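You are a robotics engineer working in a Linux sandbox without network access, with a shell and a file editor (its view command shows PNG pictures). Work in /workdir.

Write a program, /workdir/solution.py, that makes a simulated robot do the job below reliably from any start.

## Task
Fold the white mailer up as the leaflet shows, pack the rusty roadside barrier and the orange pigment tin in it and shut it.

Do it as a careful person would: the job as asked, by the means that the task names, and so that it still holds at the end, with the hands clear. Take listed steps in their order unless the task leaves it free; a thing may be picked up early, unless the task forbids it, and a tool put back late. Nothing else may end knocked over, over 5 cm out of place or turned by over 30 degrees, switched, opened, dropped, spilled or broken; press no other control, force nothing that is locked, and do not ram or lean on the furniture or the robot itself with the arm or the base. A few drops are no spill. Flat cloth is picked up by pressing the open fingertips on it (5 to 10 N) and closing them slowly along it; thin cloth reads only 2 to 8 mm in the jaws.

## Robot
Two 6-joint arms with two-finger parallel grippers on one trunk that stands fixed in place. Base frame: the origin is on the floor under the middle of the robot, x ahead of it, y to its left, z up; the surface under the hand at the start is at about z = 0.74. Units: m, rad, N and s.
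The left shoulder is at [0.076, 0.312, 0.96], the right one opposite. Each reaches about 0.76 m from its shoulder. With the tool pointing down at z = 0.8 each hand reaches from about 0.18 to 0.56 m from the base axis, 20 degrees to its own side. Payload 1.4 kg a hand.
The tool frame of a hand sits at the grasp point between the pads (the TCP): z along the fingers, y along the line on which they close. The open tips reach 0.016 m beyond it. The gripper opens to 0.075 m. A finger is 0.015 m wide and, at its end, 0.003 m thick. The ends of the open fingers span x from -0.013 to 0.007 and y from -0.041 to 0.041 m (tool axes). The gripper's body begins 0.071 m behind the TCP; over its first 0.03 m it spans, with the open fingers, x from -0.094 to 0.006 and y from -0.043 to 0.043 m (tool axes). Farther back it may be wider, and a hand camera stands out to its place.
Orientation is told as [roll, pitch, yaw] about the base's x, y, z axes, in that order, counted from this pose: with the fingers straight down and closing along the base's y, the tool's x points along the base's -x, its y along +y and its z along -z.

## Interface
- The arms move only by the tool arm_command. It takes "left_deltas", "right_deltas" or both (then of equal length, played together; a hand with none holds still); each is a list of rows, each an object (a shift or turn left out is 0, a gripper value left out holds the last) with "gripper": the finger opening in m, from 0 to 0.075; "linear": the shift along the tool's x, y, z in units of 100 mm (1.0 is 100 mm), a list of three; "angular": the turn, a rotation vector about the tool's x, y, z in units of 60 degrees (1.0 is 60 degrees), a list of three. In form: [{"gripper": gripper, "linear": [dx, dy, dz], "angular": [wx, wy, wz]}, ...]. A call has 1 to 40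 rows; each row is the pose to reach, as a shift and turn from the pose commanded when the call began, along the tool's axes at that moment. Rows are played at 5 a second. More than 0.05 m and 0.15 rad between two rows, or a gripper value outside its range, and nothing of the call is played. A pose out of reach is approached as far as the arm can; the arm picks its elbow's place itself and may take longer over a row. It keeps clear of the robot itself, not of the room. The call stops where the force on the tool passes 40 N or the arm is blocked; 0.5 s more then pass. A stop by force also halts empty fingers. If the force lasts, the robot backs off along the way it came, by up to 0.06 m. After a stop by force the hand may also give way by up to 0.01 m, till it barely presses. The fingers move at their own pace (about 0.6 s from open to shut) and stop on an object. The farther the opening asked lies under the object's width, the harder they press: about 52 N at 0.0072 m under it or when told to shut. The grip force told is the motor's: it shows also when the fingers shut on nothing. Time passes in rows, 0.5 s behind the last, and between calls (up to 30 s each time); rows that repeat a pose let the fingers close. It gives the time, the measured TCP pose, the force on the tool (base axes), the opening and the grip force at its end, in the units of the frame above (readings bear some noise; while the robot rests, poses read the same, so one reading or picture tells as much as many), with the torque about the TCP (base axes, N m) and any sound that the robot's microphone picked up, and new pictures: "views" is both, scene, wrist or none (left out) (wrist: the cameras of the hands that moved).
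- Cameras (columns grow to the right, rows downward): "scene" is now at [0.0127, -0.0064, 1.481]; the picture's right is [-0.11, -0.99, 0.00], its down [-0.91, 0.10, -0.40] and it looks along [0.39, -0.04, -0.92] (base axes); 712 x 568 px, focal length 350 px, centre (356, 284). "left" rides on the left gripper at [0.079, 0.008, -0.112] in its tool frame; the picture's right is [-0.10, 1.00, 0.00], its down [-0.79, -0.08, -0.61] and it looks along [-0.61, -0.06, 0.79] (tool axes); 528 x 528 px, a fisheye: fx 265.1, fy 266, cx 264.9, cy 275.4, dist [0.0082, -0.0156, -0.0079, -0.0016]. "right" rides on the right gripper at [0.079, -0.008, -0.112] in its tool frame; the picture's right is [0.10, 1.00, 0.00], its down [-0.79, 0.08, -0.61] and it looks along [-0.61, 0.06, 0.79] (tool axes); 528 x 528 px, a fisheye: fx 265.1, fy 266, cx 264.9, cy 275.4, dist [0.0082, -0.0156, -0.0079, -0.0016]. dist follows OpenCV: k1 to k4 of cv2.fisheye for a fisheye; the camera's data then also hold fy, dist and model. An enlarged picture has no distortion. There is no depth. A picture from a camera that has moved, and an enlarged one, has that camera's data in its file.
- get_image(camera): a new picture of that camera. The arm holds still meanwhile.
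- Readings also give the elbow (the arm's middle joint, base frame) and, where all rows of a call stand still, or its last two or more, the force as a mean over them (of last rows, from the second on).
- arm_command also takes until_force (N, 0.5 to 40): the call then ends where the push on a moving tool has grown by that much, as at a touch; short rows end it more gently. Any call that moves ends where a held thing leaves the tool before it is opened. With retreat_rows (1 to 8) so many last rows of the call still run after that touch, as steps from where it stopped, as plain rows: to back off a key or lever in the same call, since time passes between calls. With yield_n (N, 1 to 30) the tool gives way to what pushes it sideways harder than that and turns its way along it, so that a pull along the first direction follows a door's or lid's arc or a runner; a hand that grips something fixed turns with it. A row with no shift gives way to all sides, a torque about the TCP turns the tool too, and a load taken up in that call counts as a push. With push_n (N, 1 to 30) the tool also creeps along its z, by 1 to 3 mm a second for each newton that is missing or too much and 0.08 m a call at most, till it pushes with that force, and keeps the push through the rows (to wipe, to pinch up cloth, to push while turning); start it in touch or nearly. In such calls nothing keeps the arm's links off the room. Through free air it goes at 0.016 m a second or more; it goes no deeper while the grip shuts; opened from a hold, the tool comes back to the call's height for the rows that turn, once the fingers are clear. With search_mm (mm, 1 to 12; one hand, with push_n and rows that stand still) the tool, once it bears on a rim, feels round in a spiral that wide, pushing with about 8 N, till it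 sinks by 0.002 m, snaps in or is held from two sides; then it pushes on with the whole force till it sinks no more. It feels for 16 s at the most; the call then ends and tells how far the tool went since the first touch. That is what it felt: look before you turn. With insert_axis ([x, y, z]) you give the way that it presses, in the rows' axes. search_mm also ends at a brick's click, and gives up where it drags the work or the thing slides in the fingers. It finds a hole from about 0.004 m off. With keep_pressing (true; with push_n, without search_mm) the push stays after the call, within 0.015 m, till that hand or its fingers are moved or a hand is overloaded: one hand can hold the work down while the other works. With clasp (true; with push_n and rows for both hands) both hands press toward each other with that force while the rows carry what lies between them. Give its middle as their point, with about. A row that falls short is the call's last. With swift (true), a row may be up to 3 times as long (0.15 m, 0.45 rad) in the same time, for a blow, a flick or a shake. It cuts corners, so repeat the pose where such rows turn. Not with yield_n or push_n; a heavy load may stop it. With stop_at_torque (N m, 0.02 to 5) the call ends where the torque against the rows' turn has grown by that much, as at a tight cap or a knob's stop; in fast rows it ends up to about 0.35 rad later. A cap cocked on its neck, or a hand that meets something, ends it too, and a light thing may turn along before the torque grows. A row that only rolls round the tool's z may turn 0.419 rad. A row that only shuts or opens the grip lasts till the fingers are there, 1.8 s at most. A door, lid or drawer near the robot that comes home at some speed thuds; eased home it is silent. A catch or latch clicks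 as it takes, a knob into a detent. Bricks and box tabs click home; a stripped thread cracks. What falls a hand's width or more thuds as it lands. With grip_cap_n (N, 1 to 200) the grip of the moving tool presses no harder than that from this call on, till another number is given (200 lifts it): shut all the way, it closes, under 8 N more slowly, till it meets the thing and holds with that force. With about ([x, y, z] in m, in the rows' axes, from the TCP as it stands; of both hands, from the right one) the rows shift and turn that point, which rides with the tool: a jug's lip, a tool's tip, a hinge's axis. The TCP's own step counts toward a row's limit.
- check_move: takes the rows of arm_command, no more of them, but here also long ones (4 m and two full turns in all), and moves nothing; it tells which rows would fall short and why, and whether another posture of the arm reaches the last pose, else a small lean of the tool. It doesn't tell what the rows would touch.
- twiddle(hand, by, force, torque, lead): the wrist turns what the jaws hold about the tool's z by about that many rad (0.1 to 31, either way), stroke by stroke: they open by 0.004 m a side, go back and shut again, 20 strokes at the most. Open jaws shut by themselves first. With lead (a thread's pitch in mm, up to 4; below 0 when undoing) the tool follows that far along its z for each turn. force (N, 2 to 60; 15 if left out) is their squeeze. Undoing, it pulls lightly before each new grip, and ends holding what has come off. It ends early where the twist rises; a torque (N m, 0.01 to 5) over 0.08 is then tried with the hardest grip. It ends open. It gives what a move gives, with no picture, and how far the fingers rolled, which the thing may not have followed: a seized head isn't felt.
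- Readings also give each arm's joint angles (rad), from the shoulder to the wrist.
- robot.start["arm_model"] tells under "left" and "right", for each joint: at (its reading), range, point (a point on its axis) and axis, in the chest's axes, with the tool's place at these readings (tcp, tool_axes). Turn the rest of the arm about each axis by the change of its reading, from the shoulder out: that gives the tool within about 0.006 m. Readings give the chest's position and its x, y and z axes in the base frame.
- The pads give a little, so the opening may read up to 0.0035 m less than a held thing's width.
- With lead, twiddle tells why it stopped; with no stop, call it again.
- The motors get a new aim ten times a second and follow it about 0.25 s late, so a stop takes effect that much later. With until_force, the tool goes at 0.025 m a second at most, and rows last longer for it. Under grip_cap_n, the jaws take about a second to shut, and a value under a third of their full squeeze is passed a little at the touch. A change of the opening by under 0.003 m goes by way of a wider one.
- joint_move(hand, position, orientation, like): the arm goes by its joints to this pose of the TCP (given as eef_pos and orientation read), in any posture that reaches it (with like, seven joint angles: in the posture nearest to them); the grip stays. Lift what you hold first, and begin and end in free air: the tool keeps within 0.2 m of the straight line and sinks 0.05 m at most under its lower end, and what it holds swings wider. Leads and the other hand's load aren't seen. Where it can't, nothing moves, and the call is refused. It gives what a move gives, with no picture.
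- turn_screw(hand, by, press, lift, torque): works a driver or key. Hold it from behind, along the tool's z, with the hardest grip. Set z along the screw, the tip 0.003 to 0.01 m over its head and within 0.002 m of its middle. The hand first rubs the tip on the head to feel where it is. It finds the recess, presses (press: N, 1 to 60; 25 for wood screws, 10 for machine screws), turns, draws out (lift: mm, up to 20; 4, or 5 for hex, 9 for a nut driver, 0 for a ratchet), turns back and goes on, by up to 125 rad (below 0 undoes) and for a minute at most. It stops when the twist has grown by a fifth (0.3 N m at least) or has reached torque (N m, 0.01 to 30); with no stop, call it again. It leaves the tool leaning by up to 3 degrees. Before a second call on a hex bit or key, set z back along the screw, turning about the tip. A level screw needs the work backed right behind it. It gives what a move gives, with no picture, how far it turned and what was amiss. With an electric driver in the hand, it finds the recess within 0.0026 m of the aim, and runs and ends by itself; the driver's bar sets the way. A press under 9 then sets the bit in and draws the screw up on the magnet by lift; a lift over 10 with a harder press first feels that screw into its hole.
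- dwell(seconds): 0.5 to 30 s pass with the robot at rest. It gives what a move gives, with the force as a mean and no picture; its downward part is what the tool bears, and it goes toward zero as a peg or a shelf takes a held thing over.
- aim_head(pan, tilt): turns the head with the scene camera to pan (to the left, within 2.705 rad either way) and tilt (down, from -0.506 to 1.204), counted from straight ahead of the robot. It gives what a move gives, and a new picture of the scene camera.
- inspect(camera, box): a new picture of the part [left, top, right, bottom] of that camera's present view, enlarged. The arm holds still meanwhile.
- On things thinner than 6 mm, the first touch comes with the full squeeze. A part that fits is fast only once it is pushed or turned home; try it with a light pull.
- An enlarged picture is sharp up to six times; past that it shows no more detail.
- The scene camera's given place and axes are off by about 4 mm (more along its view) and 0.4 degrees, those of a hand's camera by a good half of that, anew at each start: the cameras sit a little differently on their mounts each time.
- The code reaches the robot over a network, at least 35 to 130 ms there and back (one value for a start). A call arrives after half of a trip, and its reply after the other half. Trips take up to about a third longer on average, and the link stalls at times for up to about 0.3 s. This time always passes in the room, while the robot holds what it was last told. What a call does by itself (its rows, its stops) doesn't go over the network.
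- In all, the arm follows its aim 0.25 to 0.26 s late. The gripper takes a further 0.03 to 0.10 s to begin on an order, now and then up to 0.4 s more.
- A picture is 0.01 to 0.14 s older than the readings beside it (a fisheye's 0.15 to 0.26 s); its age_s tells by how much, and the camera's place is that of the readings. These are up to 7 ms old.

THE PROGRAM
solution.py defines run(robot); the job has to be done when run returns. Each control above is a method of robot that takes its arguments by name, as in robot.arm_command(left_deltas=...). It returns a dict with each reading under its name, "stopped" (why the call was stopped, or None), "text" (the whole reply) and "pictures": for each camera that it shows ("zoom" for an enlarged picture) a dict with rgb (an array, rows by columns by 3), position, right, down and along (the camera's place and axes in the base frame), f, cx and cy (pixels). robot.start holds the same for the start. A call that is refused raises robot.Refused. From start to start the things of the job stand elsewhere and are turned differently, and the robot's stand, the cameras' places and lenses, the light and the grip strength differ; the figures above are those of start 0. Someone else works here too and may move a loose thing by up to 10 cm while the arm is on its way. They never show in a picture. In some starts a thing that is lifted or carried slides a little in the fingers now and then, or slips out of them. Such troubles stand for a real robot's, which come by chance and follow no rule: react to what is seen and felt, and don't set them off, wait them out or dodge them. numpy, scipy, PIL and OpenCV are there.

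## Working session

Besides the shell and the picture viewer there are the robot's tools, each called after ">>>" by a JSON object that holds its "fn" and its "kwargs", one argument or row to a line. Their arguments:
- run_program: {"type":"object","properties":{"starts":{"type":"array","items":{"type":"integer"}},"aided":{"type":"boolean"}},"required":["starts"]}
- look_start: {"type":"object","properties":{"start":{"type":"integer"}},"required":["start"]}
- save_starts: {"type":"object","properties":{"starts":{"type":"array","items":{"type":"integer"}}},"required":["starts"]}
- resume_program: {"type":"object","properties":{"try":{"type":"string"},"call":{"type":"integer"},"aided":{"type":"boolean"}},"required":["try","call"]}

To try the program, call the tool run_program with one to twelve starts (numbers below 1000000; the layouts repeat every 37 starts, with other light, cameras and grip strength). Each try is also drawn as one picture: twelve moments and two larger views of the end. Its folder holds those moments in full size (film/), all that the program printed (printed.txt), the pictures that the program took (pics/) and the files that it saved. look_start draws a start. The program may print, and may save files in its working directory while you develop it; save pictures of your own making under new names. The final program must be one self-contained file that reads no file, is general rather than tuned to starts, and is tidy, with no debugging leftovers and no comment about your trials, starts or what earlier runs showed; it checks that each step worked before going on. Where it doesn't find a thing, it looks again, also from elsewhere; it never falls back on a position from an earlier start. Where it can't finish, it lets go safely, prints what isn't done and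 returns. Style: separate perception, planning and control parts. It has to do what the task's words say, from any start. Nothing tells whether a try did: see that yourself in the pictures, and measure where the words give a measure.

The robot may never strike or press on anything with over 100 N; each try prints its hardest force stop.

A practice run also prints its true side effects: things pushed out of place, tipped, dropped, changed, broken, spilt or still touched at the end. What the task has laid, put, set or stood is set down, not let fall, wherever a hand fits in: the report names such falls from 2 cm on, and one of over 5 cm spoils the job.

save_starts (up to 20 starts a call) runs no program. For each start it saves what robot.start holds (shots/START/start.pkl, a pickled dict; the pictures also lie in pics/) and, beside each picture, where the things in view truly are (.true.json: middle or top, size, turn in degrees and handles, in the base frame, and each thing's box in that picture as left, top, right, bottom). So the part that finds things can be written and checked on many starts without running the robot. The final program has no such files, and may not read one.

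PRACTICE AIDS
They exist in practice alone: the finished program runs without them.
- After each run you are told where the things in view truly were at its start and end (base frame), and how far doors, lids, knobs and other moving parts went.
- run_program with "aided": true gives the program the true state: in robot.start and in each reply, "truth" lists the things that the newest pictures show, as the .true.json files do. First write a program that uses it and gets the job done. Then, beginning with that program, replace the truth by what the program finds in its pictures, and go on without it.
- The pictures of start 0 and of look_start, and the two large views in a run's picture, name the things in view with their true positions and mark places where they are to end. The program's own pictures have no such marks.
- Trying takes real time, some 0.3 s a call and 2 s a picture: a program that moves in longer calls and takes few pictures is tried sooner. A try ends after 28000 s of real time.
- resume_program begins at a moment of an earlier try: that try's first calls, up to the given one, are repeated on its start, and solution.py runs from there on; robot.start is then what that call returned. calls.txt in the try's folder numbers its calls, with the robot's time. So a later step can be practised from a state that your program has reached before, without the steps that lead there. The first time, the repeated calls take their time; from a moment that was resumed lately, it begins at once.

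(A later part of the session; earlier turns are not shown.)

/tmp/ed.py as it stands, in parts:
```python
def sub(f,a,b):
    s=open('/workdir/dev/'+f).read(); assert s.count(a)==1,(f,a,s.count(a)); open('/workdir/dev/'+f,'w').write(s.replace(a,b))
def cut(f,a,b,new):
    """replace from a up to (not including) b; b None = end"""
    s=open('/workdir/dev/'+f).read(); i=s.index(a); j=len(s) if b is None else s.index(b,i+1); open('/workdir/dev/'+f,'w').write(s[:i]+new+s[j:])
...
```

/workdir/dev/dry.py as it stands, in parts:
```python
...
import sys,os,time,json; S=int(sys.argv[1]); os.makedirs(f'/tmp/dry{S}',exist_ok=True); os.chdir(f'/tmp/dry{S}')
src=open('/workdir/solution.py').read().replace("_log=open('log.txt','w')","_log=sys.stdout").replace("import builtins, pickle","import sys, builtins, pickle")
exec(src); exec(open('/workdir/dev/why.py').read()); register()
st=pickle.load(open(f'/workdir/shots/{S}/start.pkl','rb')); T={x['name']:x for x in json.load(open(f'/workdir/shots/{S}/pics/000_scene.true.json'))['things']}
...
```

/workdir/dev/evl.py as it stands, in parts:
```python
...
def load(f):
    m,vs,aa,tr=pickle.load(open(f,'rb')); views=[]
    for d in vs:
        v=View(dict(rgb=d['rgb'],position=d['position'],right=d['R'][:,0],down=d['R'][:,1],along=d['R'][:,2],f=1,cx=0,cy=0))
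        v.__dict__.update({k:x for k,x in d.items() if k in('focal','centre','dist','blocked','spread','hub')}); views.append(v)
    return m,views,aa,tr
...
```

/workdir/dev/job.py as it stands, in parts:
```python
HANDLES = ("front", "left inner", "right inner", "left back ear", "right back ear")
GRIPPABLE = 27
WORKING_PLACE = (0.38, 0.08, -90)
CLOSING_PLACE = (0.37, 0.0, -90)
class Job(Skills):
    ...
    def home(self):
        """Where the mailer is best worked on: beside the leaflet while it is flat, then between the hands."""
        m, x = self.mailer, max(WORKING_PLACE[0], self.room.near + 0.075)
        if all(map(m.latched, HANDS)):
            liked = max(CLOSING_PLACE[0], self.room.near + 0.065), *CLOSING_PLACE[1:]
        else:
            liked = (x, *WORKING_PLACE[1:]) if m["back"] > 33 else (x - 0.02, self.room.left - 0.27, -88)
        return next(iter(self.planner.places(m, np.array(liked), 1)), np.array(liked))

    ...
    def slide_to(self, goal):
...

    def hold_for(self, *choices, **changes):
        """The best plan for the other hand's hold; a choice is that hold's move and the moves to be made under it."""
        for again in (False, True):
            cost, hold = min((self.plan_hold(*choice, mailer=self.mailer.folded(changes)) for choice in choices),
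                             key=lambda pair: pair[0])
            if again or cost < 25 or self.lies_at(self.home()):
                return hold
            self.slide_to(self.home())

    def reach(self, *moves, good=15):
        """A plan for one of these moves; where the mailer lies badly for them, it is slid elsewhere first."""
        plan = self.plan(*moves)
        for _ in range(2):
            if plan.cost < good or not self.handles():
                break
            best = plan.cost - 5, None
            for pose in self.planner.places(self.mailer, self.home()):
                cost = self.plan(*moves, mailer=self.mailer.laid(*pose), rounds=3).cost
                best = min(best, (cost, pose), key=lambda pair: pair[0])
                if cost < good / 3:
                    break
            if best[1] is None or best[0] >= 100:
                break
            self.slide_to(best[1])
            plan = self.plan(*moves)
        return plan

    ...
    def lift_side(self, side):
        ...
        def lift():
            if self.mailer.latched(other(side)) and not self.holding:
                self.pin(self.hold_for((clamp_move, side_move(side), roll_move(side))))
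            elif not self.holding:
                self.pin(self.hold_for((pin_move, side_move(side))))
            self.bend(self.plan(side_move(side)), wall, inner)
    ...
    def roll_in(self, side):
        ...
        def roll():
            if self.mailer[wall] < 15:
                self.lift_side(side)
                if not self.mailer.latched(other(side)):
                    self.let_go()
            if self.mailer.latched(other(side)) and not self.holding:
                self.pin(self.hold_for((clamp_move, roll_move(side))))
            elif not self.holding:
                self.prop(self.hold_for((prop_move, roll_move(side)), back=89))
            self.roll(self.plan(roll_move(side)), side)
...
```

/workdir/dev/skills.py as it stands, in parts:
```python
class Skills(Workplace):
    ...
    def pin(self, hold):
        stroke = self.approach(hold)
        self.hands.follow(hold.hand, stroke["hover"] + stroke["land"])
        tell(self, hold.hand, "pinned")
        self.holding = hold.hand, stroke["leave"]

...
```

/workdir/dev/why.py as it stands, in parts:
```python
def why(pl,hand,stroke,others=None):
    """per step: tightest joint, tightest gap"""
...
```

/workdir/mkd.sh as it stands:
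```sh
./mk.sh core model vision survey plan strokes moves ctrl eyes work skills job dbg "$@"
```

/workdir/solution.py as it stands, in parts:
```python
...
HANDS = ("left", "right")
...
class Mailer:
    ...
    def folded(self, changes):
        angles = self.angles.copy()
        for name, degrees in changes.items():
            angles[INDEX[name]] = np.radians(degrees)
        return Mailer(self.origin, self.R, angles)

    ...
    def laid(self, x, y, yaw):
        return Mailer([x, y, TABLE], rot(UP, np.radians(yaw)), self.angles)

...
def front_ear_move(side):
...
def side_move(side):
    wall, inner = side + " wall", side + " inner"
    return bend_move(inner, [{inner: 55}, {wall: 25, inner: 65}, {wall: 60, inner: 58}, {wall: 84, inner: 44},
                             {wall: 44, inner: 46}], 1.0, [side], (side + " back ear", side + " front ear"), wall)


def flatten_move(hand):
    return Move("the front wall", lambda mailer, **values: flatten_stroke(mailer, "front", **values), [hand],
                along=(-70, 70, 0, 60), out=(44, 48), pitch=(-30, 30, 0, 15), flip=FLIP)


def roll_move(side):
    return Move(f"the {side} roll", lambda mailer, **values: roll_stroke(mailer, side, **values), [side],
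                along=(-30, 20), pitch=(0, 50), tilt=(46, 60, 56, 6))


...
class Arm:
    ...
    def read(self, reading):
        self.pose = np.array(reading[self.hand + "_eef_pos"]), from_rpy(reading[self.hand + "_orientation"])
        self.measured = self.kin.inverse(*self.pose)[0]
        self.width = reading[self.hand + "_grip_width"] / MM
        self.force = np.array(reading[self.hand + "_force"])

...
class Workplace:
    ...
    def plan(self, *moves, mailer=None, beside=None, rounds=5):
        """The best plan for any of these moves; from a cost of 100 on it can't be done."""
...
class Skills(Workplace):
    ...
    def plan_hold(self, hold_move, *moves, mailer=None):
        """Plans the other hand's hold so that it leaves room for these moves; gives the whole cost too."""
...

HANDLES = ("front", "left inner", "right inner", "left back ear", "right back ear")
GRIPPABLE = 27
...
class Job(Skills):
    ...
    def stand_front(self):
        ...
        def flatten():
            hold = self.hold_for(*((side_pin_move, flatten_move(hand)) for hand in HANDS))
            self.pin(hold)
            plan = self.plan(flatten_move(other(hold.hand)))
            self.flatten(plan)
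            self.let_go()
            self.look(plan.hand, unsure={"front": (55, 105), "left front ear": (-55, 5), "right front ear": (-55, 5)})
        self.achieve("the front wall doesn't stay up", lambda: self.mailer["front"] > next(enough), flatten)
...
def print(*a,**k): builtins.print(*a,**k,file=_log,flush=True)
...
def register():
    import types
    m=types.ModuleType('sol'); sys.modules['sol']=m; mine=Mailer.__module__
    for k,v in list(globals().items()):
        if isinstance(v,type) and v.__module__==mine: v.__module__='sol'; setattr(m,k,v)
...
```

```bash
cd /workdir; ls runs | tail -22; cut -c1-220 runs/048_start2/log.txt | head -40; cat dev/dbg.py | head -80
```

```text
040_start2
041_start2
042_start2
043_start2
044_start2
045_start2
046_start2
047_start2
048_start2
049_start2
050_start2
051_start2
052_start2
053_start2
054_start2
055_start2
056_start2
057_start2
058_start2
059_start2
060_start17
060_start7
>> llift
  plan(3) the right wall R 1.9 along=-7 out=41 pitch=58 flip=1
  [377] look 377/475 front=84 back=83 Lfe=78 Lbe=86 Ltop=-4 Linner=48 Rfe=90 Rbe=88 Rwall=89 Rtop=90 Rinner=90 @411,74,-82 | true: Lbe=76 Rtop=81 Rinner=98 410,77,-81
  [378] pinned R tip[94, -5, 43] err[-2, 1, 0] w=8.6 F[-3, -1, 8] | front=84 back=84 Lfe=80 Lbe=76 Linner=44 Rfe=90 Rbe=90 Rwall=90 Rtop=81 Rinner=99 @408,79,-81
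  plan(1) the left inner L 0.2 along=-14 out=30 pitch=14 flip=-1
  [381] look 480/599 front=84 back=83 Lfe=78 Lbe=84 Ltop=-4 Linner=48 Rfe=90 Rbe=88 Rwall=89 Rtop=90 Rinner=90 @410,75,-81 | true: Ltop=1 Linner=44 Rtop=81 Rinner=99 408,79,-80
  [383] gripped L tip[-191, -16, 26] err[-2, -2, 1] w=2.2 F[-2, 1, -1] | Linner=50 @408,79,-81
  [384] led L tip[-168, -15, 60] err[-2, -1, -2] w=1.9 F[-4, -3, -1] | Lwall=20 Ltop=5 Linner=61 @408,78,-81
  [385] led L tip[-126, -16, 90] err[-3, -3, -1] w=1.9 F[-1, 1, -1] | Lfe=83 Lbe=83 Lwall=55 Linner=55 @408,78,-80
  [386] led L tip[-93, -16, 99] err[-3, -3, 1] w=1.9 F[-8, -6, 2] | Lfe=88 Lbe=88 Lwall=79 Ltop=3 Linner=44 @408,78,-80
  [387] led L tip[-154, -16, 80] err[-1, -2, -1] w=1.9 F[2, 2, -1] | Lfe=80 Lbe=79 Lwall=41 @408,78,-80
  [390] look 383/513 front=84 back=83 Lfe=79 Lbe=76 Lwall=36 Linner=49 Rfe=90 Rbe=88 Rwall=89 Rtop=90 Rinner=90 @408,75,-81 | true: Ltop=1 Linner=45 Rtop=81 Rinner=99 408,78,-80
== llift call 390 t=890 real=201
>> lroll
  plan(1) the left roll L 0.0 along=-12 pitch=28 tilt=56
  [393] look 410/526 front=84 back=83 Lfe=79 Lbe=76 Lwall=35 Linner=49 Rfe=90 Rbe=88 Rwall=89 Rtop=90 Rinner=90 @410,75,-81 | true: Ltop=1 Linner=45 Rtop=81 Rinner=99 408,78,-80
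  [395] rolled L tip[-143, -9, 71] err[2, 0, 1] w=20.0 F[-2, 2, -3] | Lfe=83 Lbe=83 Lwall=57 Linner=46 @408,78,-80
  [396] rolled L tip[-136, -9, 74] err[2, -1, 1] w=34.0 F[-1, 0, -1] | Lwall=62 @408,78,-80
  [397] rolled L tip[-118, -9, 80] err[1, 0, 1] w=48.1 F[-2, 0, 1] | Lfe=86 Lbe=86 Lwall=71 Linner=54 @408,77,-80
  [398] rolled L tip[-96, -7, 76] err[1, 1, 2] w=59.9 F[-2, -1, 0] | Lfe=88 Lbe=88 Lwall=82 Ltop=5 Linner=63 @408,77,-80
  [399] rolled L tip[-79, -7, 66] err[4, 2, 3] w=51.0 F[-3, -3, 2] | Lfe=90 Lbe=90 Lwall=90 Ltop=8 Linner=78 @408,77,-80
  [400] rolled L tip[-79, -7, 60] err[4, 1, 1] w=42.1 F[-2, -2, 1] | Ltop=10 Linner=99 @408,77,-80
  [401] rolled L tip[-81, -7, 51] err[4, 1, -2] w=34.3 F[-4, -3, 1] | Linner=122 @408,77,-80
   !! call 405 stopped: stopped in row 5 (left hand): the held thing left the tool; the commanded pose is now the measured one
  [408] seated L tip[-90, 13, 20] err[4, -3, 9] w=11.9 F[-3, -8, 25] | Ltop=69 Linner=108 @412,75,-82
   !! call 409 stopped: stopped in row 10 (left hand): the force on the tool passed its limit at 41 N (the readings are from after the stop); the commanded pose is now the measured one
   !! call 410 stopped: stopped in row 21 (left hand): the force on the tool passed its limit at 42 N (the readings are from after the stop); the commanded pose is now the measured one
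   !! call 411 stopped: stopped in row 21 (left hand): the force on the tool passed its limit at 40 N (the readings are from after the stop); the commanded pose is now the measured one
  [413] squeezed L tip[-87, 19, 23] err[1, 0, 0] w=12.7 F[-1, -1, 5] | Ltop=67 @416,72,-83
   !! call 414 stopped: stopped in row 21 (left hand): the force on the tool passed its limit at 42 N (the readings are from after the stop); the commanded pose is now the measured one
   !! call 416 stopped: stopped in row 1 (left hand): the force on the tool passed its limit at 40 N (the readings are from after the stop); the commanded pose is now the measured one
  [417] squeezed L tip[-83, 22, 23] err[3, 1, 1] w=13.0 F[-2, 0, 4] |  @418,70,-84
  [420] squeezed L tip[-86, 20, 17] err[8, 4, 7] w=14.6 F[-2, -3, 35] | Ltop=70 Linner=105 @418,69,-84
   !! call 421 stopped: stopped in row 1 (left hand): the force on the tool passed its limit at 42 N (the readings are from after the stop); the commanded pose is now the measured one
   ~~ call 422 heard: click, click
  [424] squeezed L tip[-86, 22, 16] err[9, 5, 6] w=13.0 F[1, -1, 29] | Ltop=87 Linner=94 Rtop=80 Rinner=101 @419,68,-84
  [427] squeezed L tip[-86, 22, 15] err[8, 5, 5] w=13.2 F[1, -1, 30] | Ltop=88 Linner=91 @419,68,-84
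  [432] look 181/254 front=83 back=85 Lfe=90 Lbe=90 Lwall=90 Ltop=90 Linner=90 Rfe=90 Rbe=88 Rwall=89 Rtop=90 Rinner=90 @423,69,-84 | true: Rtop=80 Rinner=101 417,73,-83 z2 tilt1
== lroll call 433 t=978 real=428
>> end

np.set_printoptions(precision=3, suppress=True, linewidth=220)
import builtins, pickle, os, time, sys, traceback
from PIL import Image
_log=open('log.txt','w')
def print(*a,**k): builtins.print(*a,**k,file=_log,flush=True)
TR={}
def short(n): return n[13:].replace('outer wall','wall').replace('wall top','top').replace('inner wall','inner').replace('lid wing','wing').replace('tuck flap','flap').replace('front wall','front').replace('back wall','back')
def ab(n): return n.replace('left ','L').replace('right ','R').replace('front ear','fe').replace('back ear','be').replace(' ','')
class Spy:
    def __init__(s,robot,n=0): s.r=robot; s.n=n; s.start=robot.start; s.Refused=robot.Refused; s.fresh={}; s.t=0; s.upd(robot.start)
    def upd(s,r):
        s.t=r.get('time',s.t)
        for t in r.get('truth',[]):
            k=short(t['name']) if 'now' in t else t['name']; TR[k]=t['now'] if 'now' in t else t; s.fresh[k]=s.n
    def __getattr__(s,name):
        f=getattr(s.r,name)
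        def call(**k):
            r=f(**k); s.n+=1; s.upd(r); open('texts.txt','a').write(f'#{s.n} {name} '+str({a:(len(b) if isinstance(b,list) else b) for a,b in k.items()})+'\n'+str(r.get('text'))+'\n')
            if r.get('stopped'): print(f'   !! call {s.n} stopped:',r['stopped'])
            if 'out of reach' in r.get('text',''): print(f'   !! call {s.n}',[l for l in r['text'].split('\n') if 'out of reach' in l][0][45:])
            if 'heard' in r.get('text',''): print(f'   ~~ call {s.n}',r['text'][r['text'].index('heard'):].split('\n')[0])
            return r
        return call
SPY=JJ=None
def truth_line(m=None):
    out=[f"{ab(k)}={TR[k]:.0f}{'' if SPY.fresh[k]==SPY.n else '?'}" for k in INDEX if k in TR and abs(TR[k])>1.5]
    t=TR.get('white mailer')
    if t: out.append(f"@{t['centre'][0]*1000:.0f},{t['centre'][1]*1000:.0f},{t['yaw']:.0f}"+(f" z{t['centre'][2]*1000-741:.0f} tilt{t['tilt']}" if t['tilt'] or t['centre'][2]>0.7425 else ''))
    return ' '.join(out)
def est_line(m): return ' '.join(f"{ab(k)}={m[k]:.0f}" for k in INDEX if abs(m[k])>3.5)+f" @{m.origin[0]*1000:.0f},{m.origin[1]*1000:.0f},{m.yaw:.0f}"
def diff_line(m):
    t=TR.get('white mailer')
    if not t: return ''
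    return 'true: '+' '.join(f"{ab(k)}={TR[k]:.0f}" for k in INDEX if k in TR and SPY.fresh[k]>=SPY.n-1 and abs(TR[k]-m[k])>3.5)+' '+truth_line().split('@')[-1]
LAST={}
def changes():
    out=[f"{ab(k)}={TR[k]:.0f}" for k in INDEX if k in TR and abs(TR[k]-LAST.get(k,0))>1.5]
    LAST.update({k:TR[k] for k in INDEX if k in TR and abs(TR[k]-LAST.get(k,0))>1.5})
    return ' '.join(out)+' @'+truth_line().split('@')[-1]
def overlay(view,m):
    im=view.rgb.copy(); im[view.blocked]=im[view.blocked]*0.6+[0,0,60]
    panel,place,pix,nor=outline_in(view,m.frames)
    if len(pix):
      off,f=find_edges(view,pix,nor,3)
      for p,o,ff in zip(pix,off,f): cv2.circle(im,tuple(np.round(p*16).astype(int).tolist()),16,(0,200,0) if ff and abs(o)<1.5 else (255,0,0),-1,cv2.LINE_AA,4)
    return im
def tell(J,h,tag):
    a=J.hands[h]; m=J.mailer; R=a.kin.forward(a.angles())[1]
    loc=lambda p:np.round((p-m.origin)@m.R*1000).astype(int).tolist()
    e=(a.place()-a.kin.forward(a.target)[0]-a.shift)@m.R*1000
    print(f"  [{SPY.n}] {tag} {h[0].upper()} tip{loc(a.place(TIP))} err{np.round(e).astype(int).tolist()} w={a.width:.1f} F{np.round(a.force@m.R).astype(int).tolist()} |",changes())
def snap(J,h=None,scene=True):
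    if h: J.eyes.wrist(h)
    if scene: J.eyes.close_up(rim_of(J.mailer))
def instrument(cls):
    track=Eyes.track
    def track2(s,m,views,*aa):
        pickle.dump((m,[{**v.__dict__,'tones':None} for v in views],aa,{k:TR[k] for k in TR if SPY.fresh[k]>=SPY.n-2}),open(f'look{SPY.n:03}.pkl','wb'))
        r=m2,ag,ex=track(s,m,views,*aa); ims=[overlay(v,m2) for v in views]; H=max(i.shape[0] for i in ims)
        Image.fromarray(np.hstack([np.pad(i,((0,H-i.shape[0]),(0,0),(0,0))) for i in ims])).save(f'ov{SPY.n:03}.jpg',quality=88)
        print(f"  [{SPY.n}] look {ag.sum():.0f}/{ex.sum():.0f}",est_line(m2),'|',diff_line(m2))
        return r
    Eyes.track=track2
    fa=cls.find_again
    def fa2(s): print('  !! ASTRAY',(['']*3+traceback.format_exc().strip().split('\n'))[-3].strip()[-60:]); assert RECOVER; return fa(s)
    cls.find_again=fa2
    choose=Planner.choose
    def choose2(s,hand,build,ranges,*a,**k):
        c,v=choose(s,hand,build,ranges,*a,**k)
        s.count=getattr(s,'count',0)+1
        return c,v
    Planner.choose=choose2
    app=cls.set_out
    def app2(s,*plans):
        for plan in plans: print(f"  plan({s.planner.count}) {plan.move.what} {plan.hand[0].upper()} {plan.cost:.1f}",' '.join(f'{k}={x:.0f}' for k,x in plan.values.items())); s.planner.count=0
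        return app(s,*plans)
    cls.set_out=app2
def checkpoint(J,name):
    r=J.hands.robot; rep=J.hands.reply; J.hands.robot=J.eyes.robot=None; J.hands.reply={k:v for k,v in rep.items() if k!='pictures'}
```

```bash
cd /workdir; cat /tmp/t.py; grep -h "look" runs/04[0-7]_start2/log.txt | sed 's/.*@\([0-9]*,[0-9]*,-[0-9]*\).*/\1/' | tr '\n' ' '
```

```text
import os; os.environ['PARTS']='core model vision survey plan strokes moves why'
exec(open('/workdir/dev/lib.py').read())
room=Room(); room.near=0.3; pl=Planner(room)
box=Mailer([0,0,0],np.eye(3)).folded({**{n:90 for n in INDEX if n.split()[-1] in('ear','wall','top','inner')},'front':86,'back':87})
def show(tag,mv,m,v=False):
    for h in mv.hands:
        c,val=pl.choose(h,lambda **k:mv.build(m,**k),mv.ranges)
        print(f'  {tag} {h[0]} {c:.1f}',' '.join(f'{k}={x:.0f}' for k,x in val.items()),end=' |')
        if v and c>8: print('\n'+why(pl,h,mv.build(m,**val)))
    return val
400,74,-85 398,76,-79 398,77,-79 401,74,-81 399,72,-81 395,82,-84   !! ASTRAY File "solution.py", line 1529, in look 415,125,-90   [335] look 50/415 front=91 back=57 Lfe=79 Lbe=75 Linner=49 Lwing=5 Rfe=76 Rbe=73 Rwall=24 Rinner=57 @501,91,45 | true: Ltop=1 Linner=43 392,107,-85 z27 tilt25 391,61,-76 414,124,-91   [339] look 43/414 front=108 back=46 Lfe=77 Lbe=76 Linner=41 Rfe=81 Rbe=73 Rinner=60 @499,94,50 | true: Lfe=80 392,107,-85 z27 tilt25   [340] look 95/412 front=80 back=41 Lfe=91 Lbe=76 Linner=68 Rfe=81 Rbe=63 Rwall=46 Rinner=60 @595,131,94 | true: Lfe=80 Linner=43 392,107,-85 z27 tilt25 421,119,-87   [343] look 61/416 front=105 back=47 Lfe=65 Lbe=76 Linner=43 Rfe=81 Rbe=74 Rwall=46 Rinner=65 @495,96,52 | true: Lfe=80 392,107,-85 z27 tilt25   [344] look 33/398 front=107 back=32 Lfe=79 Lbe=63 Linner=51 Rfe=78 Rbe=93 Rwall=26 Rinner=59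 @491,224,153 | true: Ltop=1 Linner=43 392,107,-85 z27 tilt25 417,126,-89   [347] look 39/416 front=94 back=56 Lfe=79 Lbe=76 Linner=49 Rfe=79 Rbe=73 Rwall=27 Rinner=56 @498,91,46 | true: Ltop=1 Linner=43 392,107,-85 z27 tilt25 392,62,-76 403,75,-81 403,76,-85 401,82,-84 400,79,-84 399,82,-85 400,81,-85 398,82,-85 399,80,-86 398,81,-85 398,79,-86 397,81,-86     stages(robot,Job,[('lfe',0),('rroll',lambda J:J.roll_in('right')),('lroll',lambda J:J.roll_in('left')),('end',lambda J:(J.park('left'),J.park('right'),J.look()))]) 403,75,-81 403,78,-85 402,86,-85 400,81,-86   !! ASTRAY File "solution.py", line 1514, in look   [344] look 102/325 front=104 back=66 Lfe=64 Lbe=73 Linner=49 Rfe=90 Rbe=96 Rinner=61 @386,96,102 | true: Linner=44 398,88,-83 399,85,-84   [346] look 55/282 front=97 back=100 Lfe=74 Lbe=88 Linner=63 Rfe=79 Rbe=75 Rwall=-4 Rinner=55 @502,81,49 | true: Ltop=1 Linner=44 398,88,-83 400,86,-84 404,76,-88   !! ASTRAY File "solution.py", line 1514, in look   [360] look 92/339 front=89 back=71 Lfe=82 Lbe=69 Linner=45 Rfe=95 Rbe=104 Rwall=21 Rinner=51 @392,96,101 | true:  399,87,-83 400,85,-84   [362] look 51/273 front=97 back=99 Lfe=75 Lbe=88 Linner=36 Rfe=79 Rbe=93 Rwall=17 Rinner=55 @501,81,51 | true: Ltop=1 Linner=44 399,87,-83 400,84,-84 398,81,-84   !! ASTRAY File "solution.py", line 1514, in look   [376] look 64/247 front=85 back=93 Lfe=74 Lbe=88 Linner=51 Rfe=77 Rbe=92 Rinner=55 @388,90,104 | true: Ltop=1 Linner=43 400,85,-83 401,84,-83   [378] look 56/267 front=99 back=95 Lfe=78 Lbe=88 Linner=60 Rfe=77 Rbe=92 Rwall=11 Rinner=53 @504,77,51 | true: Ltop=1 Linner=43 400,85,-83 ('lroll',lambda J:J.roll_in('left')),('end',lambda J:(J.park('left'),J.park('right'),J.look()))]) 402,74,-81 401,82,-86 398,82,-87 399,82,-87 407,85,-82 406,85,-82 403,84,-82 403,85,-82 403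,86,-82 403,87,-82   !! ASTRAY File "solution.py", line 1512, in look roll_in('right')),('lroll',lambda J:J.roll_in('left')),('end',lambda J:(J.park('left'),J.park('right'),J.look()))]) 401,74,-81 400,74,-81 400,73,-81 401,74,-81 401,75,-81 407,74,-80 407,73,-80     stages(robot,Job,[('lfe',0),('rlift',lambda J:J.lift_side('right')),('hold',hold),('rroll',lambda J:(roll1(J),J.let_go())),('llift',lambda J:J.lift_side('left')),('lroll',lambda J:J.roll_in('left')),('end',lambda J:(J.park('left'),J.park('right'),J.look()))]) 401,76,-81 401,75,-81 411,83,-78     stages(robot,Job,[('hold',0),('rroll',lambda J:(roll1(J),J.let_go())),('llift',lambda J:J.lift_side('left')),('lroll',lambda J:J.roll_in('left')),('end',lambda J:(J.park('left'),J.park('right'),J.look()))]) 401,76,-81 407,75,-79 left')),('end',lambda J:(J.park('left'),J.park('right'),J.look()))]) 
```

```bash
cd /workdir; cat > dev/scan.py <<'EOF'
import sys,os,time,json; os.chdir('/tmp/dry2')
src=open('/workdir/solution.py').read().replace("_log=open('log.txt','w')","_log=sys.stdout").replace("import builtins, pickle","import sys, builtins, pickle")
exec(src); exec(open('/workdir/dev/why.py').read()); register()
L=lambda n:pickle.load(open(n+'.pkl','rb'))
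E,F,Rr=L('ends'),L('front'),L('right')
for J in (E,F,Rr):
    J.planner.random=np.random.default_rng(1); J.room.blocks.pop('leaflet')
def at(J,p,**ch): J.mailer=J.mailer.laid(*p); return J
for p in eval(sys.argv[1]):
    t=time.time(); o=[]
    J=at(E,p); o.append('flat %.0f'%min(J.plan_hold(side_pin_move,flatten_move(h))[0] for h in HANDS))
    J=at(F,p); m=J.mailer.folded({'left front ear':0,'right front ear':0}); o.append('ears '+' '.join('%.0f'%J.plan(front_ear_move(s),mailer=m).cost for s in HANDS))
    o.append('rlift %.0f'%J.plan_hold(pin_move,side_move('right'))[0])
    m0=J.mailer; J.mailer=m0.folded({'right wall':38,'right inner':47})
    o.append('rroll %.0f'%J.plan_hold(prop_move,roll_move('right'),mailer=J.mailer.folded({'back':89}))[0]); J.mailer=m0
    J=at(Rr,p); J.mailer=J.mailer.folded({'front':85,'back':86})
    o.append('left %.0f'%J.plan_hold(clamp_move,side_move('left'),roll_move('left'))[0])
    o.append('leftF %.0f'%J.plan_hold(front_clamp_move,side_move('left'),roll_move('left'))[0])
    print(p,' | '.join(o),'%.0fs'%(time.time()-t))
EOF
export OMP_NUM_THREADS=1; (python3 dev/scan.py "[(x,0.08,w) for x in (.38,.40,.42) for w in (-90,-80)]" > /tmp/s1.txt 2>&1 &  python3 dev/scan.py "[(x,0.02,w) for x in (.38,.40,.42) for w in (-90,-80)]" > /tmp/s2.txt 2>&1; wait); cat /tmp/s1.txt /tmp/s2.txt
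```

```text
(0.38, 0.08, -90) flat 0 | ears 0 2 | rlift 9 | rroll 0 | left 165 | leftF 7 42s
(0.38, 0.08, -80) flat 0 | ears 0 2 | rlift 4 | rroll 0 | left 16 | leftF 12 47s
(0.4, 0.08, -90) flat 1 | ears 0 2 | rlift 7 | rroll 0 | left 12 | leftF 5 36s
(0.4, 0.08, -80) flat 1 | ears 0 3 | rlift 4 | rroll 0 | left 4 | leftF 10 35s
(0.42, 0.08, -90) flat 1 | ears 0 3 | rlift 5 | rroll 0 | left 7 | leftF 10 33s
(0.42, 0.08, -80) flat 1 | ears 0 3 | rlift 3 | rroll 0 | left 4 | leftF 11 37s
(0.38, 0.02, -90) flat 1 | ears 0 2 | rlift 7 | rroll 0 | left 154 | leftF 9 61s
(0.38, 0.02, -80) flat 1 | ears 8 0 | rlift 138 | rroll 0 | left 21 | leftF 22 71s
(0.4, 0.02, -90) flat 1 | ears 0 2 | rlift 132 | rroll 0 | left 119 | leftF 8 55s
(0.4, 0.02, -80) flat 1 | ears 8 1 | rlift 2 | rroll 0 | left 8 | leftF 20 51s
(0.42, 0.02, -90) flat 1 | ears 0 2 | rlift 6 | rroll 0 | left 9 | leftF 6 26s
(0.42, 0.02, -80) flat 1 | ears 7 1 | rlift 4 | rroll 0 | left 3 | leftF 127 32s
```

```bash
cd /workdir; cat > /tmp/p.py <<'EOF'
from ed import *
sub('job.py','WORKING_PLACE = (0.38, 0.08, -90)','WORKING_PLACE = (0.41, 0.08, -84)')
cut('job.py','    def hold_for(self','    def reach(self','''    def hold_for(self, *choices, **changes):
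        """A plan for the other hand's hold; a choice is that hold's move and the moves to be made under it."""
        for again in (False, True):
            best = np.inf, None
            for choice in choices:
                if best[0] > 15:
                    best = min(best, self.plan_hold(*choice, mailer=self.mailer.folded(changes)), key=lambda pair: pair[0])
            if again or best[0] < 25:
                return best[1]
            self.slide_to(self.home())

''')
sub('job.py','self.pin(self.hold_for((clamp_move, side_move(side), roll_move(side))))','self.pin(self.hold_for(*((clamp, side_move(side), roll_move(side)) for clamp in CLAMPS)))')
sub('job.py','self.pin(self.hold_for((clamp_move, roll_move(side))))','self.pin(self.hold_for(*((clamp, roll_move(side)) for clamp in CLAMPS)))')
sub('job.py','GRIPPABLE = 27\n','CLAMPS = (clamp_move, front_clamp_move)\nGRIPPABLE = 27\n')
sub('job.py','(x - 0.02, self.room.left - 0.27, -88)','(x - 0.05, self.room.left - 0.27, -88)')
sub('job.py','max(WORKING_PLACE[0], self.room.near + 0.075)','max(WORKING_PLACE[0], self.room.near + 0.075)')
EOF
cat dev/ed.py; PYTHONPATH=dev python3 /tmp/p.py; grep -n "def home" -A9 dev/job.py
```

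```text
def sub(f,a,b):
    s=open('/workdir/dev/'+f).read(); assert s.count(a)==1,(f,a,s.count(a)); open('/workdir/dev/'+f,'w').write(s.replace(a,b))
def cut(f,a,b,new):
    """replace from a up to (not including) b; b None = end"""
    s=open('/workdir/dev/'+f).read(); i=s.index(a); j=len(s) if b is None else s.index(b,i+1); open('/workdir/dev/'+f,'w').write(s[:i]+new+s[j:])
def add(f,new):
    open('/workdir/dev/'+f,'a').write(new)
34:    def home(self):
35-        """Where the mailer is best worked on: beside the leaflet while it is flat, then between the hands."""
36-        m, x = self.mailer, max(WORKING_PLACE[0], self.room.near + 0.075)
37-        if all(map(m.latched, HANDS)):
38-            liked = max(CLOSING_PLACE[0], self.room.near + 0.065), *CLOSING_PLACE[1:]
39-        else:
40-            liked = (x, *WORKING_PLACE[1:]) if m["back"] > 33 else (x - 0.05, self.room.left - 0.27, -88)
41-        return next(iter(self.planner.places(m, np.array(liked), 1)), np.array(liked))
42-
43-    def lies_at(self, pose):
```

```bash
cd /workdir; ./mkd.sh e27; export OMP_NUM_THREADS=1; (for s in 2 0 6 14 16 18 4 8 10; do timeout 900 python3 dev/dry.py $s > /tmp/d$s.txt 2>&1; done & for s in 7 1 12 17 11 15 3 5 9; do timeout 900 python3 dev/dry.py $s > /tmp/d$s.txt 2>&1; done; wait) > /dev/null 2>&1 &
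sleep 5; cat dev/eyes.py dev/survey.py
```

```text
ON_TABLE = np.array([0.006, 0.006, 0.0, 0.0, 0.0, 0.04])
LOOSE = np.array([0.015, 0.015, 0.0, 0.0, 0.0, 0.08])
CUT_AT_START = np.zeros(len(PANELS))


def camera_pose(kin, q, errors, seat):
    """Where a hand camera is at these read angles; errors are the joints' offsets and the mount's shift and turn."""
    p, R = kin.forward(q + errors[:6] + kin.sag(q))[:2]
    R_seat = R @ cv2.Rodrigues(errors[9:12])[0]
    return p + R @ errors[6:9] + R_seat @ seat[0], R_seat @ seat[1]


class Eyes:
    """Takes pictures and places their cameras by what is known of their errors."""

    def __init__(self, robot, hands):
        self.robot, self.hands = robot, hands
        self.seats, self.errors, self.head, self.head_error = {}, {}, None, np.zeros(6)
        for hand in HANDS:
            view, (p, R) = View(robot.start["pictures"][hand]), hands[hand].pose
            self.seats[hand], self.errors[hand] = ((view.position - p) @ R, R.T @ view.R), np.zeros(12)

    def mask_arms(self, view):
        mask = np.zeros(view.blocked.shape, np.uint8)
        for arm in self.hands.arms.values():
            balls = arm_balls(arm.kin, arm.angles(), arm.width)
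            sight = balls - view.position
            shown = (unit(sight) @ view.R[:, 2] > 0.15) & (np.linalg.norm(sight, axis=1) > RADII + 0.045)
            centres = view.project(balls)
            sizes = view.focal[0] * (RADII + 0.002) / np.maximum(sight @ view.R[:, 2], 0.02)
            if view.dist is not None:
                sizes = view.focal[0] * (RADII + 0.002) / np.linalg.norm(sight, axis=1)
            for centre, size in zip(centres[shown], sizes[shown]):
                cv2.circle(mask, np.round(centre).astype(int).tolist(), int(size), 1, -1)
        dark = cv2.blur(view.rgb.max(2), (5, 5)) < 0.28 * np.percentile(view.rgb.max(2), 90)
        view.blocked = cv2.dilate(mask | dark, np.ones((3, 3))) > 0
        return view

    def raw(self, hand):
        """A picture of a hand's camera as given, and the arm's read angles that go with it."""
        view = View(self.robot.get_image(camera=hand)["pictures"][hand])
        R = view.R @ self.seats[hand][1].T
        return view, self.hands[hand].kin.inverse(view.position - R @ self.seats[hand][0], R)[0]

    def placed(self, hand, view, q):
        arm = self.hands[hand]
        view.position, view.R = camera_pose(arm.kin, q - arm.kin.FLEX * arm.torque, self.errors[hand], self.seats[hand])
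        view.hub = view.position - view.R @ self.seats[hand][1].T @ self.seats[hand][0]
        view.spread = np.array([0.0015, 0.0015, 0.0015, 0.006, 0.006, 0.006])
        return self.mask_arms(view)

    def wrist(self, hand):
        return self.placed(hand, *self.raw(hand))

    def corrected(self, picture):
        view = View(picture)
        view.nudge(self.head_error)
        view.spread = np.array([0.0015, 0.0015, 0.0015, 0.0015, 0.0015, 0.002])
        return self.mask_arms(view)

    def scene(self, pan=None, tilt=None):
        reply = self.robot.get_image(camera="scene") if pan is None else self.robot.aim_head(pan=pan, tilt=tilt)
        self.head = self.corrected(reply["pictures"]["scene"])
        return self.head

    def close_up(self, points, margin=15):
        """The part of the scene camera's view round these points, enlarged."""
        pixels = self.head.project(points)
        size = np.array(self.head.rgb.shape[1::-1])
        half = min(((np.ptp(pixels, axis=0) + 2 * margin) / size).max(), 1.0) * size / 2
        centre = np.clip((pixels.min(0) + pixels.max(0)) / 2, half, size - half)
        box = np.round(np.r_[centre - half, centre + half]).astype(int).tolist()
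        return self.corrected(self.robot.inspect(camera="scene", box=box)["pictures"]["zoom"])

    def learn_mount(self, hand, view, q):
        arm = self.hands[hand]
        error = mount_error(view, *arm.kin.forward(q)[:2], arm.width * MM)
        if error is not None:
            self.errors[hand][6:9] = error
        return error

    def sight(self, hand, view, q, mailer):
        """Where a hand camera is in the mailer's axes, or None if it doesn't show the mailer well."""
        self.placed(hand, view, q).spread = np.array([0.01, 0.01, 0.01, 0.06, 0.06, 0.06])
        _, agreed, expected = fit_mailer(mailer, [view], np.zeros(6), CUT_AT_START, reaches=(36, 30, 20, 12, 8, 5, 3, 3))
        if agreed.sum() < max(90, 0.6 * expected.sum()):
            return None
        return hand, q, (view.position - mailer.origin) @ mailer.R, mailer.R.T @ view.R

    def calibrate(self, sights, mailer, mounts):
        """Finds the joints' offsets, the mounts' errors and the place near the mailer's that explain these sights."""
        spread = np.r_[[0.015] * 3, [0.08] * 3, 0.0006, 0.0006, 0.002, [0.005] * 3]
        prior = np.r_[np.concatenate([np.r_[np.zeros(6), mounts[hand], np.zeros(3)] for hand in HANDS]), 0, 0, 0]

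        def moved(x):
            return mailer.laid(*(mailer.origin[:2] + x[24:26]), mailer.yaw + np.degrees(x[26]))

        def misses(x):
            blank, rows = moved(x), [(x - prior) / np.r_[spread, spread, 0.005, 0.005, 0.007]]
            for hand, q, position, R in sights:
                seat, errors = self.seats[hand], x[12 * HANDS.index(hand):][:12]
                p_model, R_model = camera_pose(self.hands[hand].kin, q, errors, seat)
                to_tcp = -seat[1].T @ seat[0]
                rows.append((p_model + R_model @ to_tcp - blank.origin - blank.R @ (position + R @ to_tcp)) / 0.0012)
                rows.append(rotvec(R_model @ (blank.R @ R).T) / 0.006)
            return np.concatenate(rows)
        x = least_squares(misses, prior, loss="soft_l1", x_scale=0.01).x
        for i, hand in enumerate(HANDS):
            self.errors[hand] = x[12 * i:12 * i + 12]
            self.hands[hand].reoffset(self.errors[hand][:6])
        return moved(x)

    def calibrate_head(self, mailer):
        view = self.close_up(rim_of(mailer))
        position, R = view.position, view.R
        view.spread = np.array([0.004, 0.004, 0.006, 0.007, 0.007, 0.007])
        _, agreed, expected = fit_mailer(mailer, [view], np.zeros(6), CUT_AT_START)
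        if agreed.sum() > 0.5 * expected.sum():
            turn = view.R @ R.T @ cv2.Rodrigues(self.head_error[3:])[0]
            self.head_error = np.r_[self.head_error[:3] + view.position - position, rotvec(turn)]

    def track(self, mailer, views, unsure, pose_spread=ON_TABLE):
        """The mailer as these views show it, and the share of its edges that agree.

        unsure gives for some creases the angles between which they are searched.
        """
        locked = mailer.locked()
        mailer, unsure = mailer.folded(locked), {name: span for name, span in unsure.items() if name not in locked}
        loose = CARRIED_BY[:, [INDEX[name] for name in unsure]].any(1)
        angle_spread = np.where(mailer.angles != 0, 0.06, 0.01)
        angle_spread[[INDEX[name] for name in locked]] = 0.012
        shown = np.array([name not in locked or name.split()[-1] not in ("ear", "inner") for name in INDEX])
        cameras = [(v.position, v.R, v.hub) for v in views]
        mailer = fit_mailer(mailer, views, pose_spread, angle_spread / 2, shown & ~loose)[0]
        for name, (low, high) in unsure.items():
            tried = np.arange(low, high + 1, 1.5)
            scores = [agreement(mailer.folded({name: a}), views, CARRIED_BY[:, INDEX[name]])
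                      - abs(a - mailer[name]) / 15 for a in tried]
            mailer = mailer.folded({name: tried[np.argmax(scores)]})
            angle_spread[INDEX[name]] = 0.06
        for view, camera in zip(views, cameras):
            view.position, view.R, view.hub = camera
        return fit_mailer(mailer, views, pose_spread, angle_spread, shown, (10, 8, 5, 3, 3))


class Overhead:
    """A picture as seen from straight above: rows run along the base's x, columns along its y."""

    def __init__(self, view, low, high, cell, height=TABLE):
        self.low, self.cell = np.array(low, float), cell
        x, y = np.meshgrid(np.arange(low[0], high[0], cell), np.arange(low[1], high[1], cell), indexing="ij")
        pixels = view.project(vector(x, y, height))
        self.seen = view.sees(pixels)
        self.colour = np.log(view.sample(view.rgb, pixels).astype(np.float32) + 6)
        self.xy = vector(x, y)

    def tones(self, wood):
        """Against the table's wood: how much lighter, redder and bluer each cell is."""
        red, green, blue = np.moveaxis(cv2.GaussianBlur(self.colour, (0, 0), 0.8) - wood, -1, 0)
        return green, red - green, blue - green


def blobs(mask, opening=1, closing=1):
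    mask = cv2.morphologyEx(mask.astype(np.uint8), cv2.MORPH_CLOSE, np.ones((closing, closing)))
    count, labels = cv2.connectedComponents(cv2.morphologyEx(mask, cv2.MORPH_OPEN, np.ones((opening, opening))))
    return sorted((labels == i for i in range(1, count)), key=lambda blob: -blob.sum())


def wood_colour(top):
    red, green, blue = np.moveaxis(top.colour, -1, 0)
    brown = top.seen & (green - blue > 0.2) & (red - green > 0.08) & (red - green < green - blue)
    brown &= green > np.percentile(green[top.seen], 35)
    return np.median(top.colour[blobs(brown, 5)[0]], 0) if brown.sum() > 500 else None


def find_table(top, wood):
    """The near, far, right and left edge of the table as far as it shows."""
    light, red, blue = top.tones(wood)
    bare = top.seen & (np.abs(light) < 0.35) & (np.abs(red) < 0.07) & (np.abs(blue) < 0.11)
    xy = top.xy[np.any(blobs(bare, 5)[:3], 0)]
    (near, right), (far, left) = np.percentile(xy, [0.2, 99.8], axis=0)
    return near, far, right, left


def covered_by(mailer, view, top, margin):
    """The cells of an overhead picture that the mailer hides."""
    mask = np.zeros(top.seen.shape, np.uint8)
    for p, (R, t) in zip(PANELS, mailer.frames):
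        corners = view.on_plane(view.project(p.outline @ R[:, :2].T + t), TABLE)
        cv2.fillPoly(mask, [np.round((corners[:, 1::-1] - top.low[::-1]) / top.cell).astype(np.int32)], 1)
    return cv2.dilate(mask, np.ones((2 * int(margin / top.cell) + 1,) * 2)) > 0


def find_mailer(view, wood, mailer, count=1):
    """Places at which a mailer of this shape is pale where the wood round it is not, the best first."""
    cell, half = 0.005, 90
    top = Overhead(view, (0.1, -0.35), (0.75, 0.65), cell)
    frame = Overhead(view, mailer.origin[:2] - half * cell, mailer.origin[:2] + (half + 0.5) * cell, cell)
    light, _, blue = top.tones(wood)
    pale = np.clip(np.minimum((blue - 0.06) / 0.08, (light + blue + 0.45) / 0.15), 0, 1)
    pale = np.pad(np.where(top.seen & (light > -0.9), 2 * pale - 1, 0), half).astype(np.float32)
    found = []
    for yaw in range(-180, 180, 4):
        shape = covered_by(mailer.laid(*mailer.origin[:2], yaw), view, frame, 0).astype(np.float32)
        ring = cv2.dilate(shape, np.ones((9, 9))) - shape
        match = cv2.matchTemplate(pale, shape / shape.sum() - ring / ring.sum(), cv2.TM_CCORR) / 2
        found.append((match.max(), *top.xy.reshape(-1, 2)[match.argmax()], yaw))
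    found = np.array(found)
    peaks = found[(found[:, 0] >= np.roll(found[:, 0], 1)) & (found[:, 0] >= np.roll(found[:, 0], -1))]
    return [mailer.laid(*pose) for score, *pose in sorted(peaks.tolist(), reverse=True)[:count] if score > 0.35]


def leaflet_at(x, y, yaw, width=0.43):
    """The leaning board whose foot ends here on the left."""
    lean = np.radians(26)
    centre = np.r_[x, y, TABLE] + rot(UP, yaw) @ rot((0, 1, 0), lean) @ [0.06, -width / 2, 0.15]
    return Block(centre, (0.124, width, 0.31), yaw, lean)


def find_leaflet(top, wood, table, covered):
    """The board that stands at the back of the table, from the line of its foot."""
    near, far, right, left = table
    light, _, blue = top.tones(wood)
    x, y = np.moveaxis(top.xy, -1, 0)
    pale = (blue > 0.12) & (light > 0) & ~covered & (x > near) & (x < far - 0.03) & (y > right) & (y < left)
    boards = blobs(pale, 3, 9)
    if not boards or boards[0].sum() * top.cell ** 2 < 0.015:
        return None
    columns = np.flatnonzero(boards[0].any(0))
    foot = top.xy[boards[0].argmax(0)[columns], columns]
    on_line = np.abs(foot[:, 0] - np.median(foot[:, 0])) < 0.04
    for within in (0.02, 0.01, 0.006):
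        line = np.polyfit(foot[on_line, 1], foot[on_line, 0], 1)
        on_line = np.abs(foot[:, 0] - np.polyval(line, foot[:, 1])) < within
    end = foot[on_line, 1].max() + 0.005
    yaw = -np.arctan(line[0])
    return leaflet_at(np.polyval(line, end), end, yaw)


GOODS = {"barrier": (0.144, 0.036, 0.024), "tin": (0.041, 0.041, 0.019)}


def good_at(name, x, y, yaw, ground=TABLE):
    return Block((x, y, ground + GOODS[name][2] / 2), GOODS[name], yaw)


def shape_of(name, yaw, cell):
    """For the cells round one of the goods, how many millimetres they lie outside its rounded outline."""
    half = np.array(GOODS[name][:2]) / 2
    span = np.arange(-int((half[0] + 0.014) / cell), int((half[0] + 0.014) / cell) + 1) * cell
    radius = half[0] if name == "tin" else 0.008
    beyond = np.abs(vector(span[:, None], span) @ rot(UP, yaw)[:2, :2]) - half + radius
    return (np.linalg.norm(np.maximum(beyond, 0), axis=-1) + np.minimum(beyond.max(-1), 0) - radius) / MM


def mean_within(values, outside, low, high):
    """For each cell, the mean of the values in a band along an outline that is laid round it."""
    band = np.clip(np.minimum(outside - low, high - outside) / 2 + 0.5, 0, 1).astype(np.float32)
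    return cv2.filter2D(values.astype(np.float32), -1, band / band.sum(), borderType=cv2.BORDER_CONSTANT)


def find_good(name, view, around, within, cell, ground, on_ground, yaws=np.radians(np.arange(0, 180, 4))):
    """The barrier as a dark bar or the tin as an orange ring, so far at most from a place; None if it isn't there.

    It stands on a plain ground of this height; on_ground tells for places whether they belong to that.
    """
    top = Overhead(view, around - within - 0.09, around + within + 0.09, cell,
                   ground + (GOODS[name][2] if name == "tin" else 0.002))
    plain = top.seen & on_ground(vector(top.xy[..., 0], top.xy[..., 1], ground))
    places = plain & (np.abs(top.xy - around) < within).all(-1)
    if not places.any():
        return None
    light, red, blue = top.tones(np.median(top.colour[plain], 0))
    tinted = np.clip(np.hypot(red, blue) / 0.1 - 0.6, 0, 1)
    orange = np.where(top.seen, np.clip((red - 0.08) / 0.2, 0, 1), 0.2)
    dark = np.where(plain, np.clip(-light / 0.3, 0, 1) * np.clip(np.maximum(tinted, (-light - 0.45) / 0.25), 0, 1), 0.3)
    best = 0.27, None
    for yaw in [0.0] if name == "tin" else yaws:
        outside = shape_of(name, yaw, cell)
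        if name == "tin":
            score = (mean_within(orange, outside, -4.5, -0.5) - 0.4 * mean_within(orange, outside, -9, -5)
                     - 0.15 * mean_within(orange, outside, 1, 5) - 0.6 * mean_within(orange, outside, 10, 14))
        else:
            score = mean_within(dark, outside, -30, 0) - mean_within(dark, outside, 0, 4) / 2 - mean_within(dark, outside, 4, 12)
        score = np.where(places, score, 0)
        best = max(best, (score.max(), good_at(name, *top.xy.reshape(-1, 2)[score.argmax()], yaw, ground)), key=lambda pair: pair[0])
    return best[1]
```

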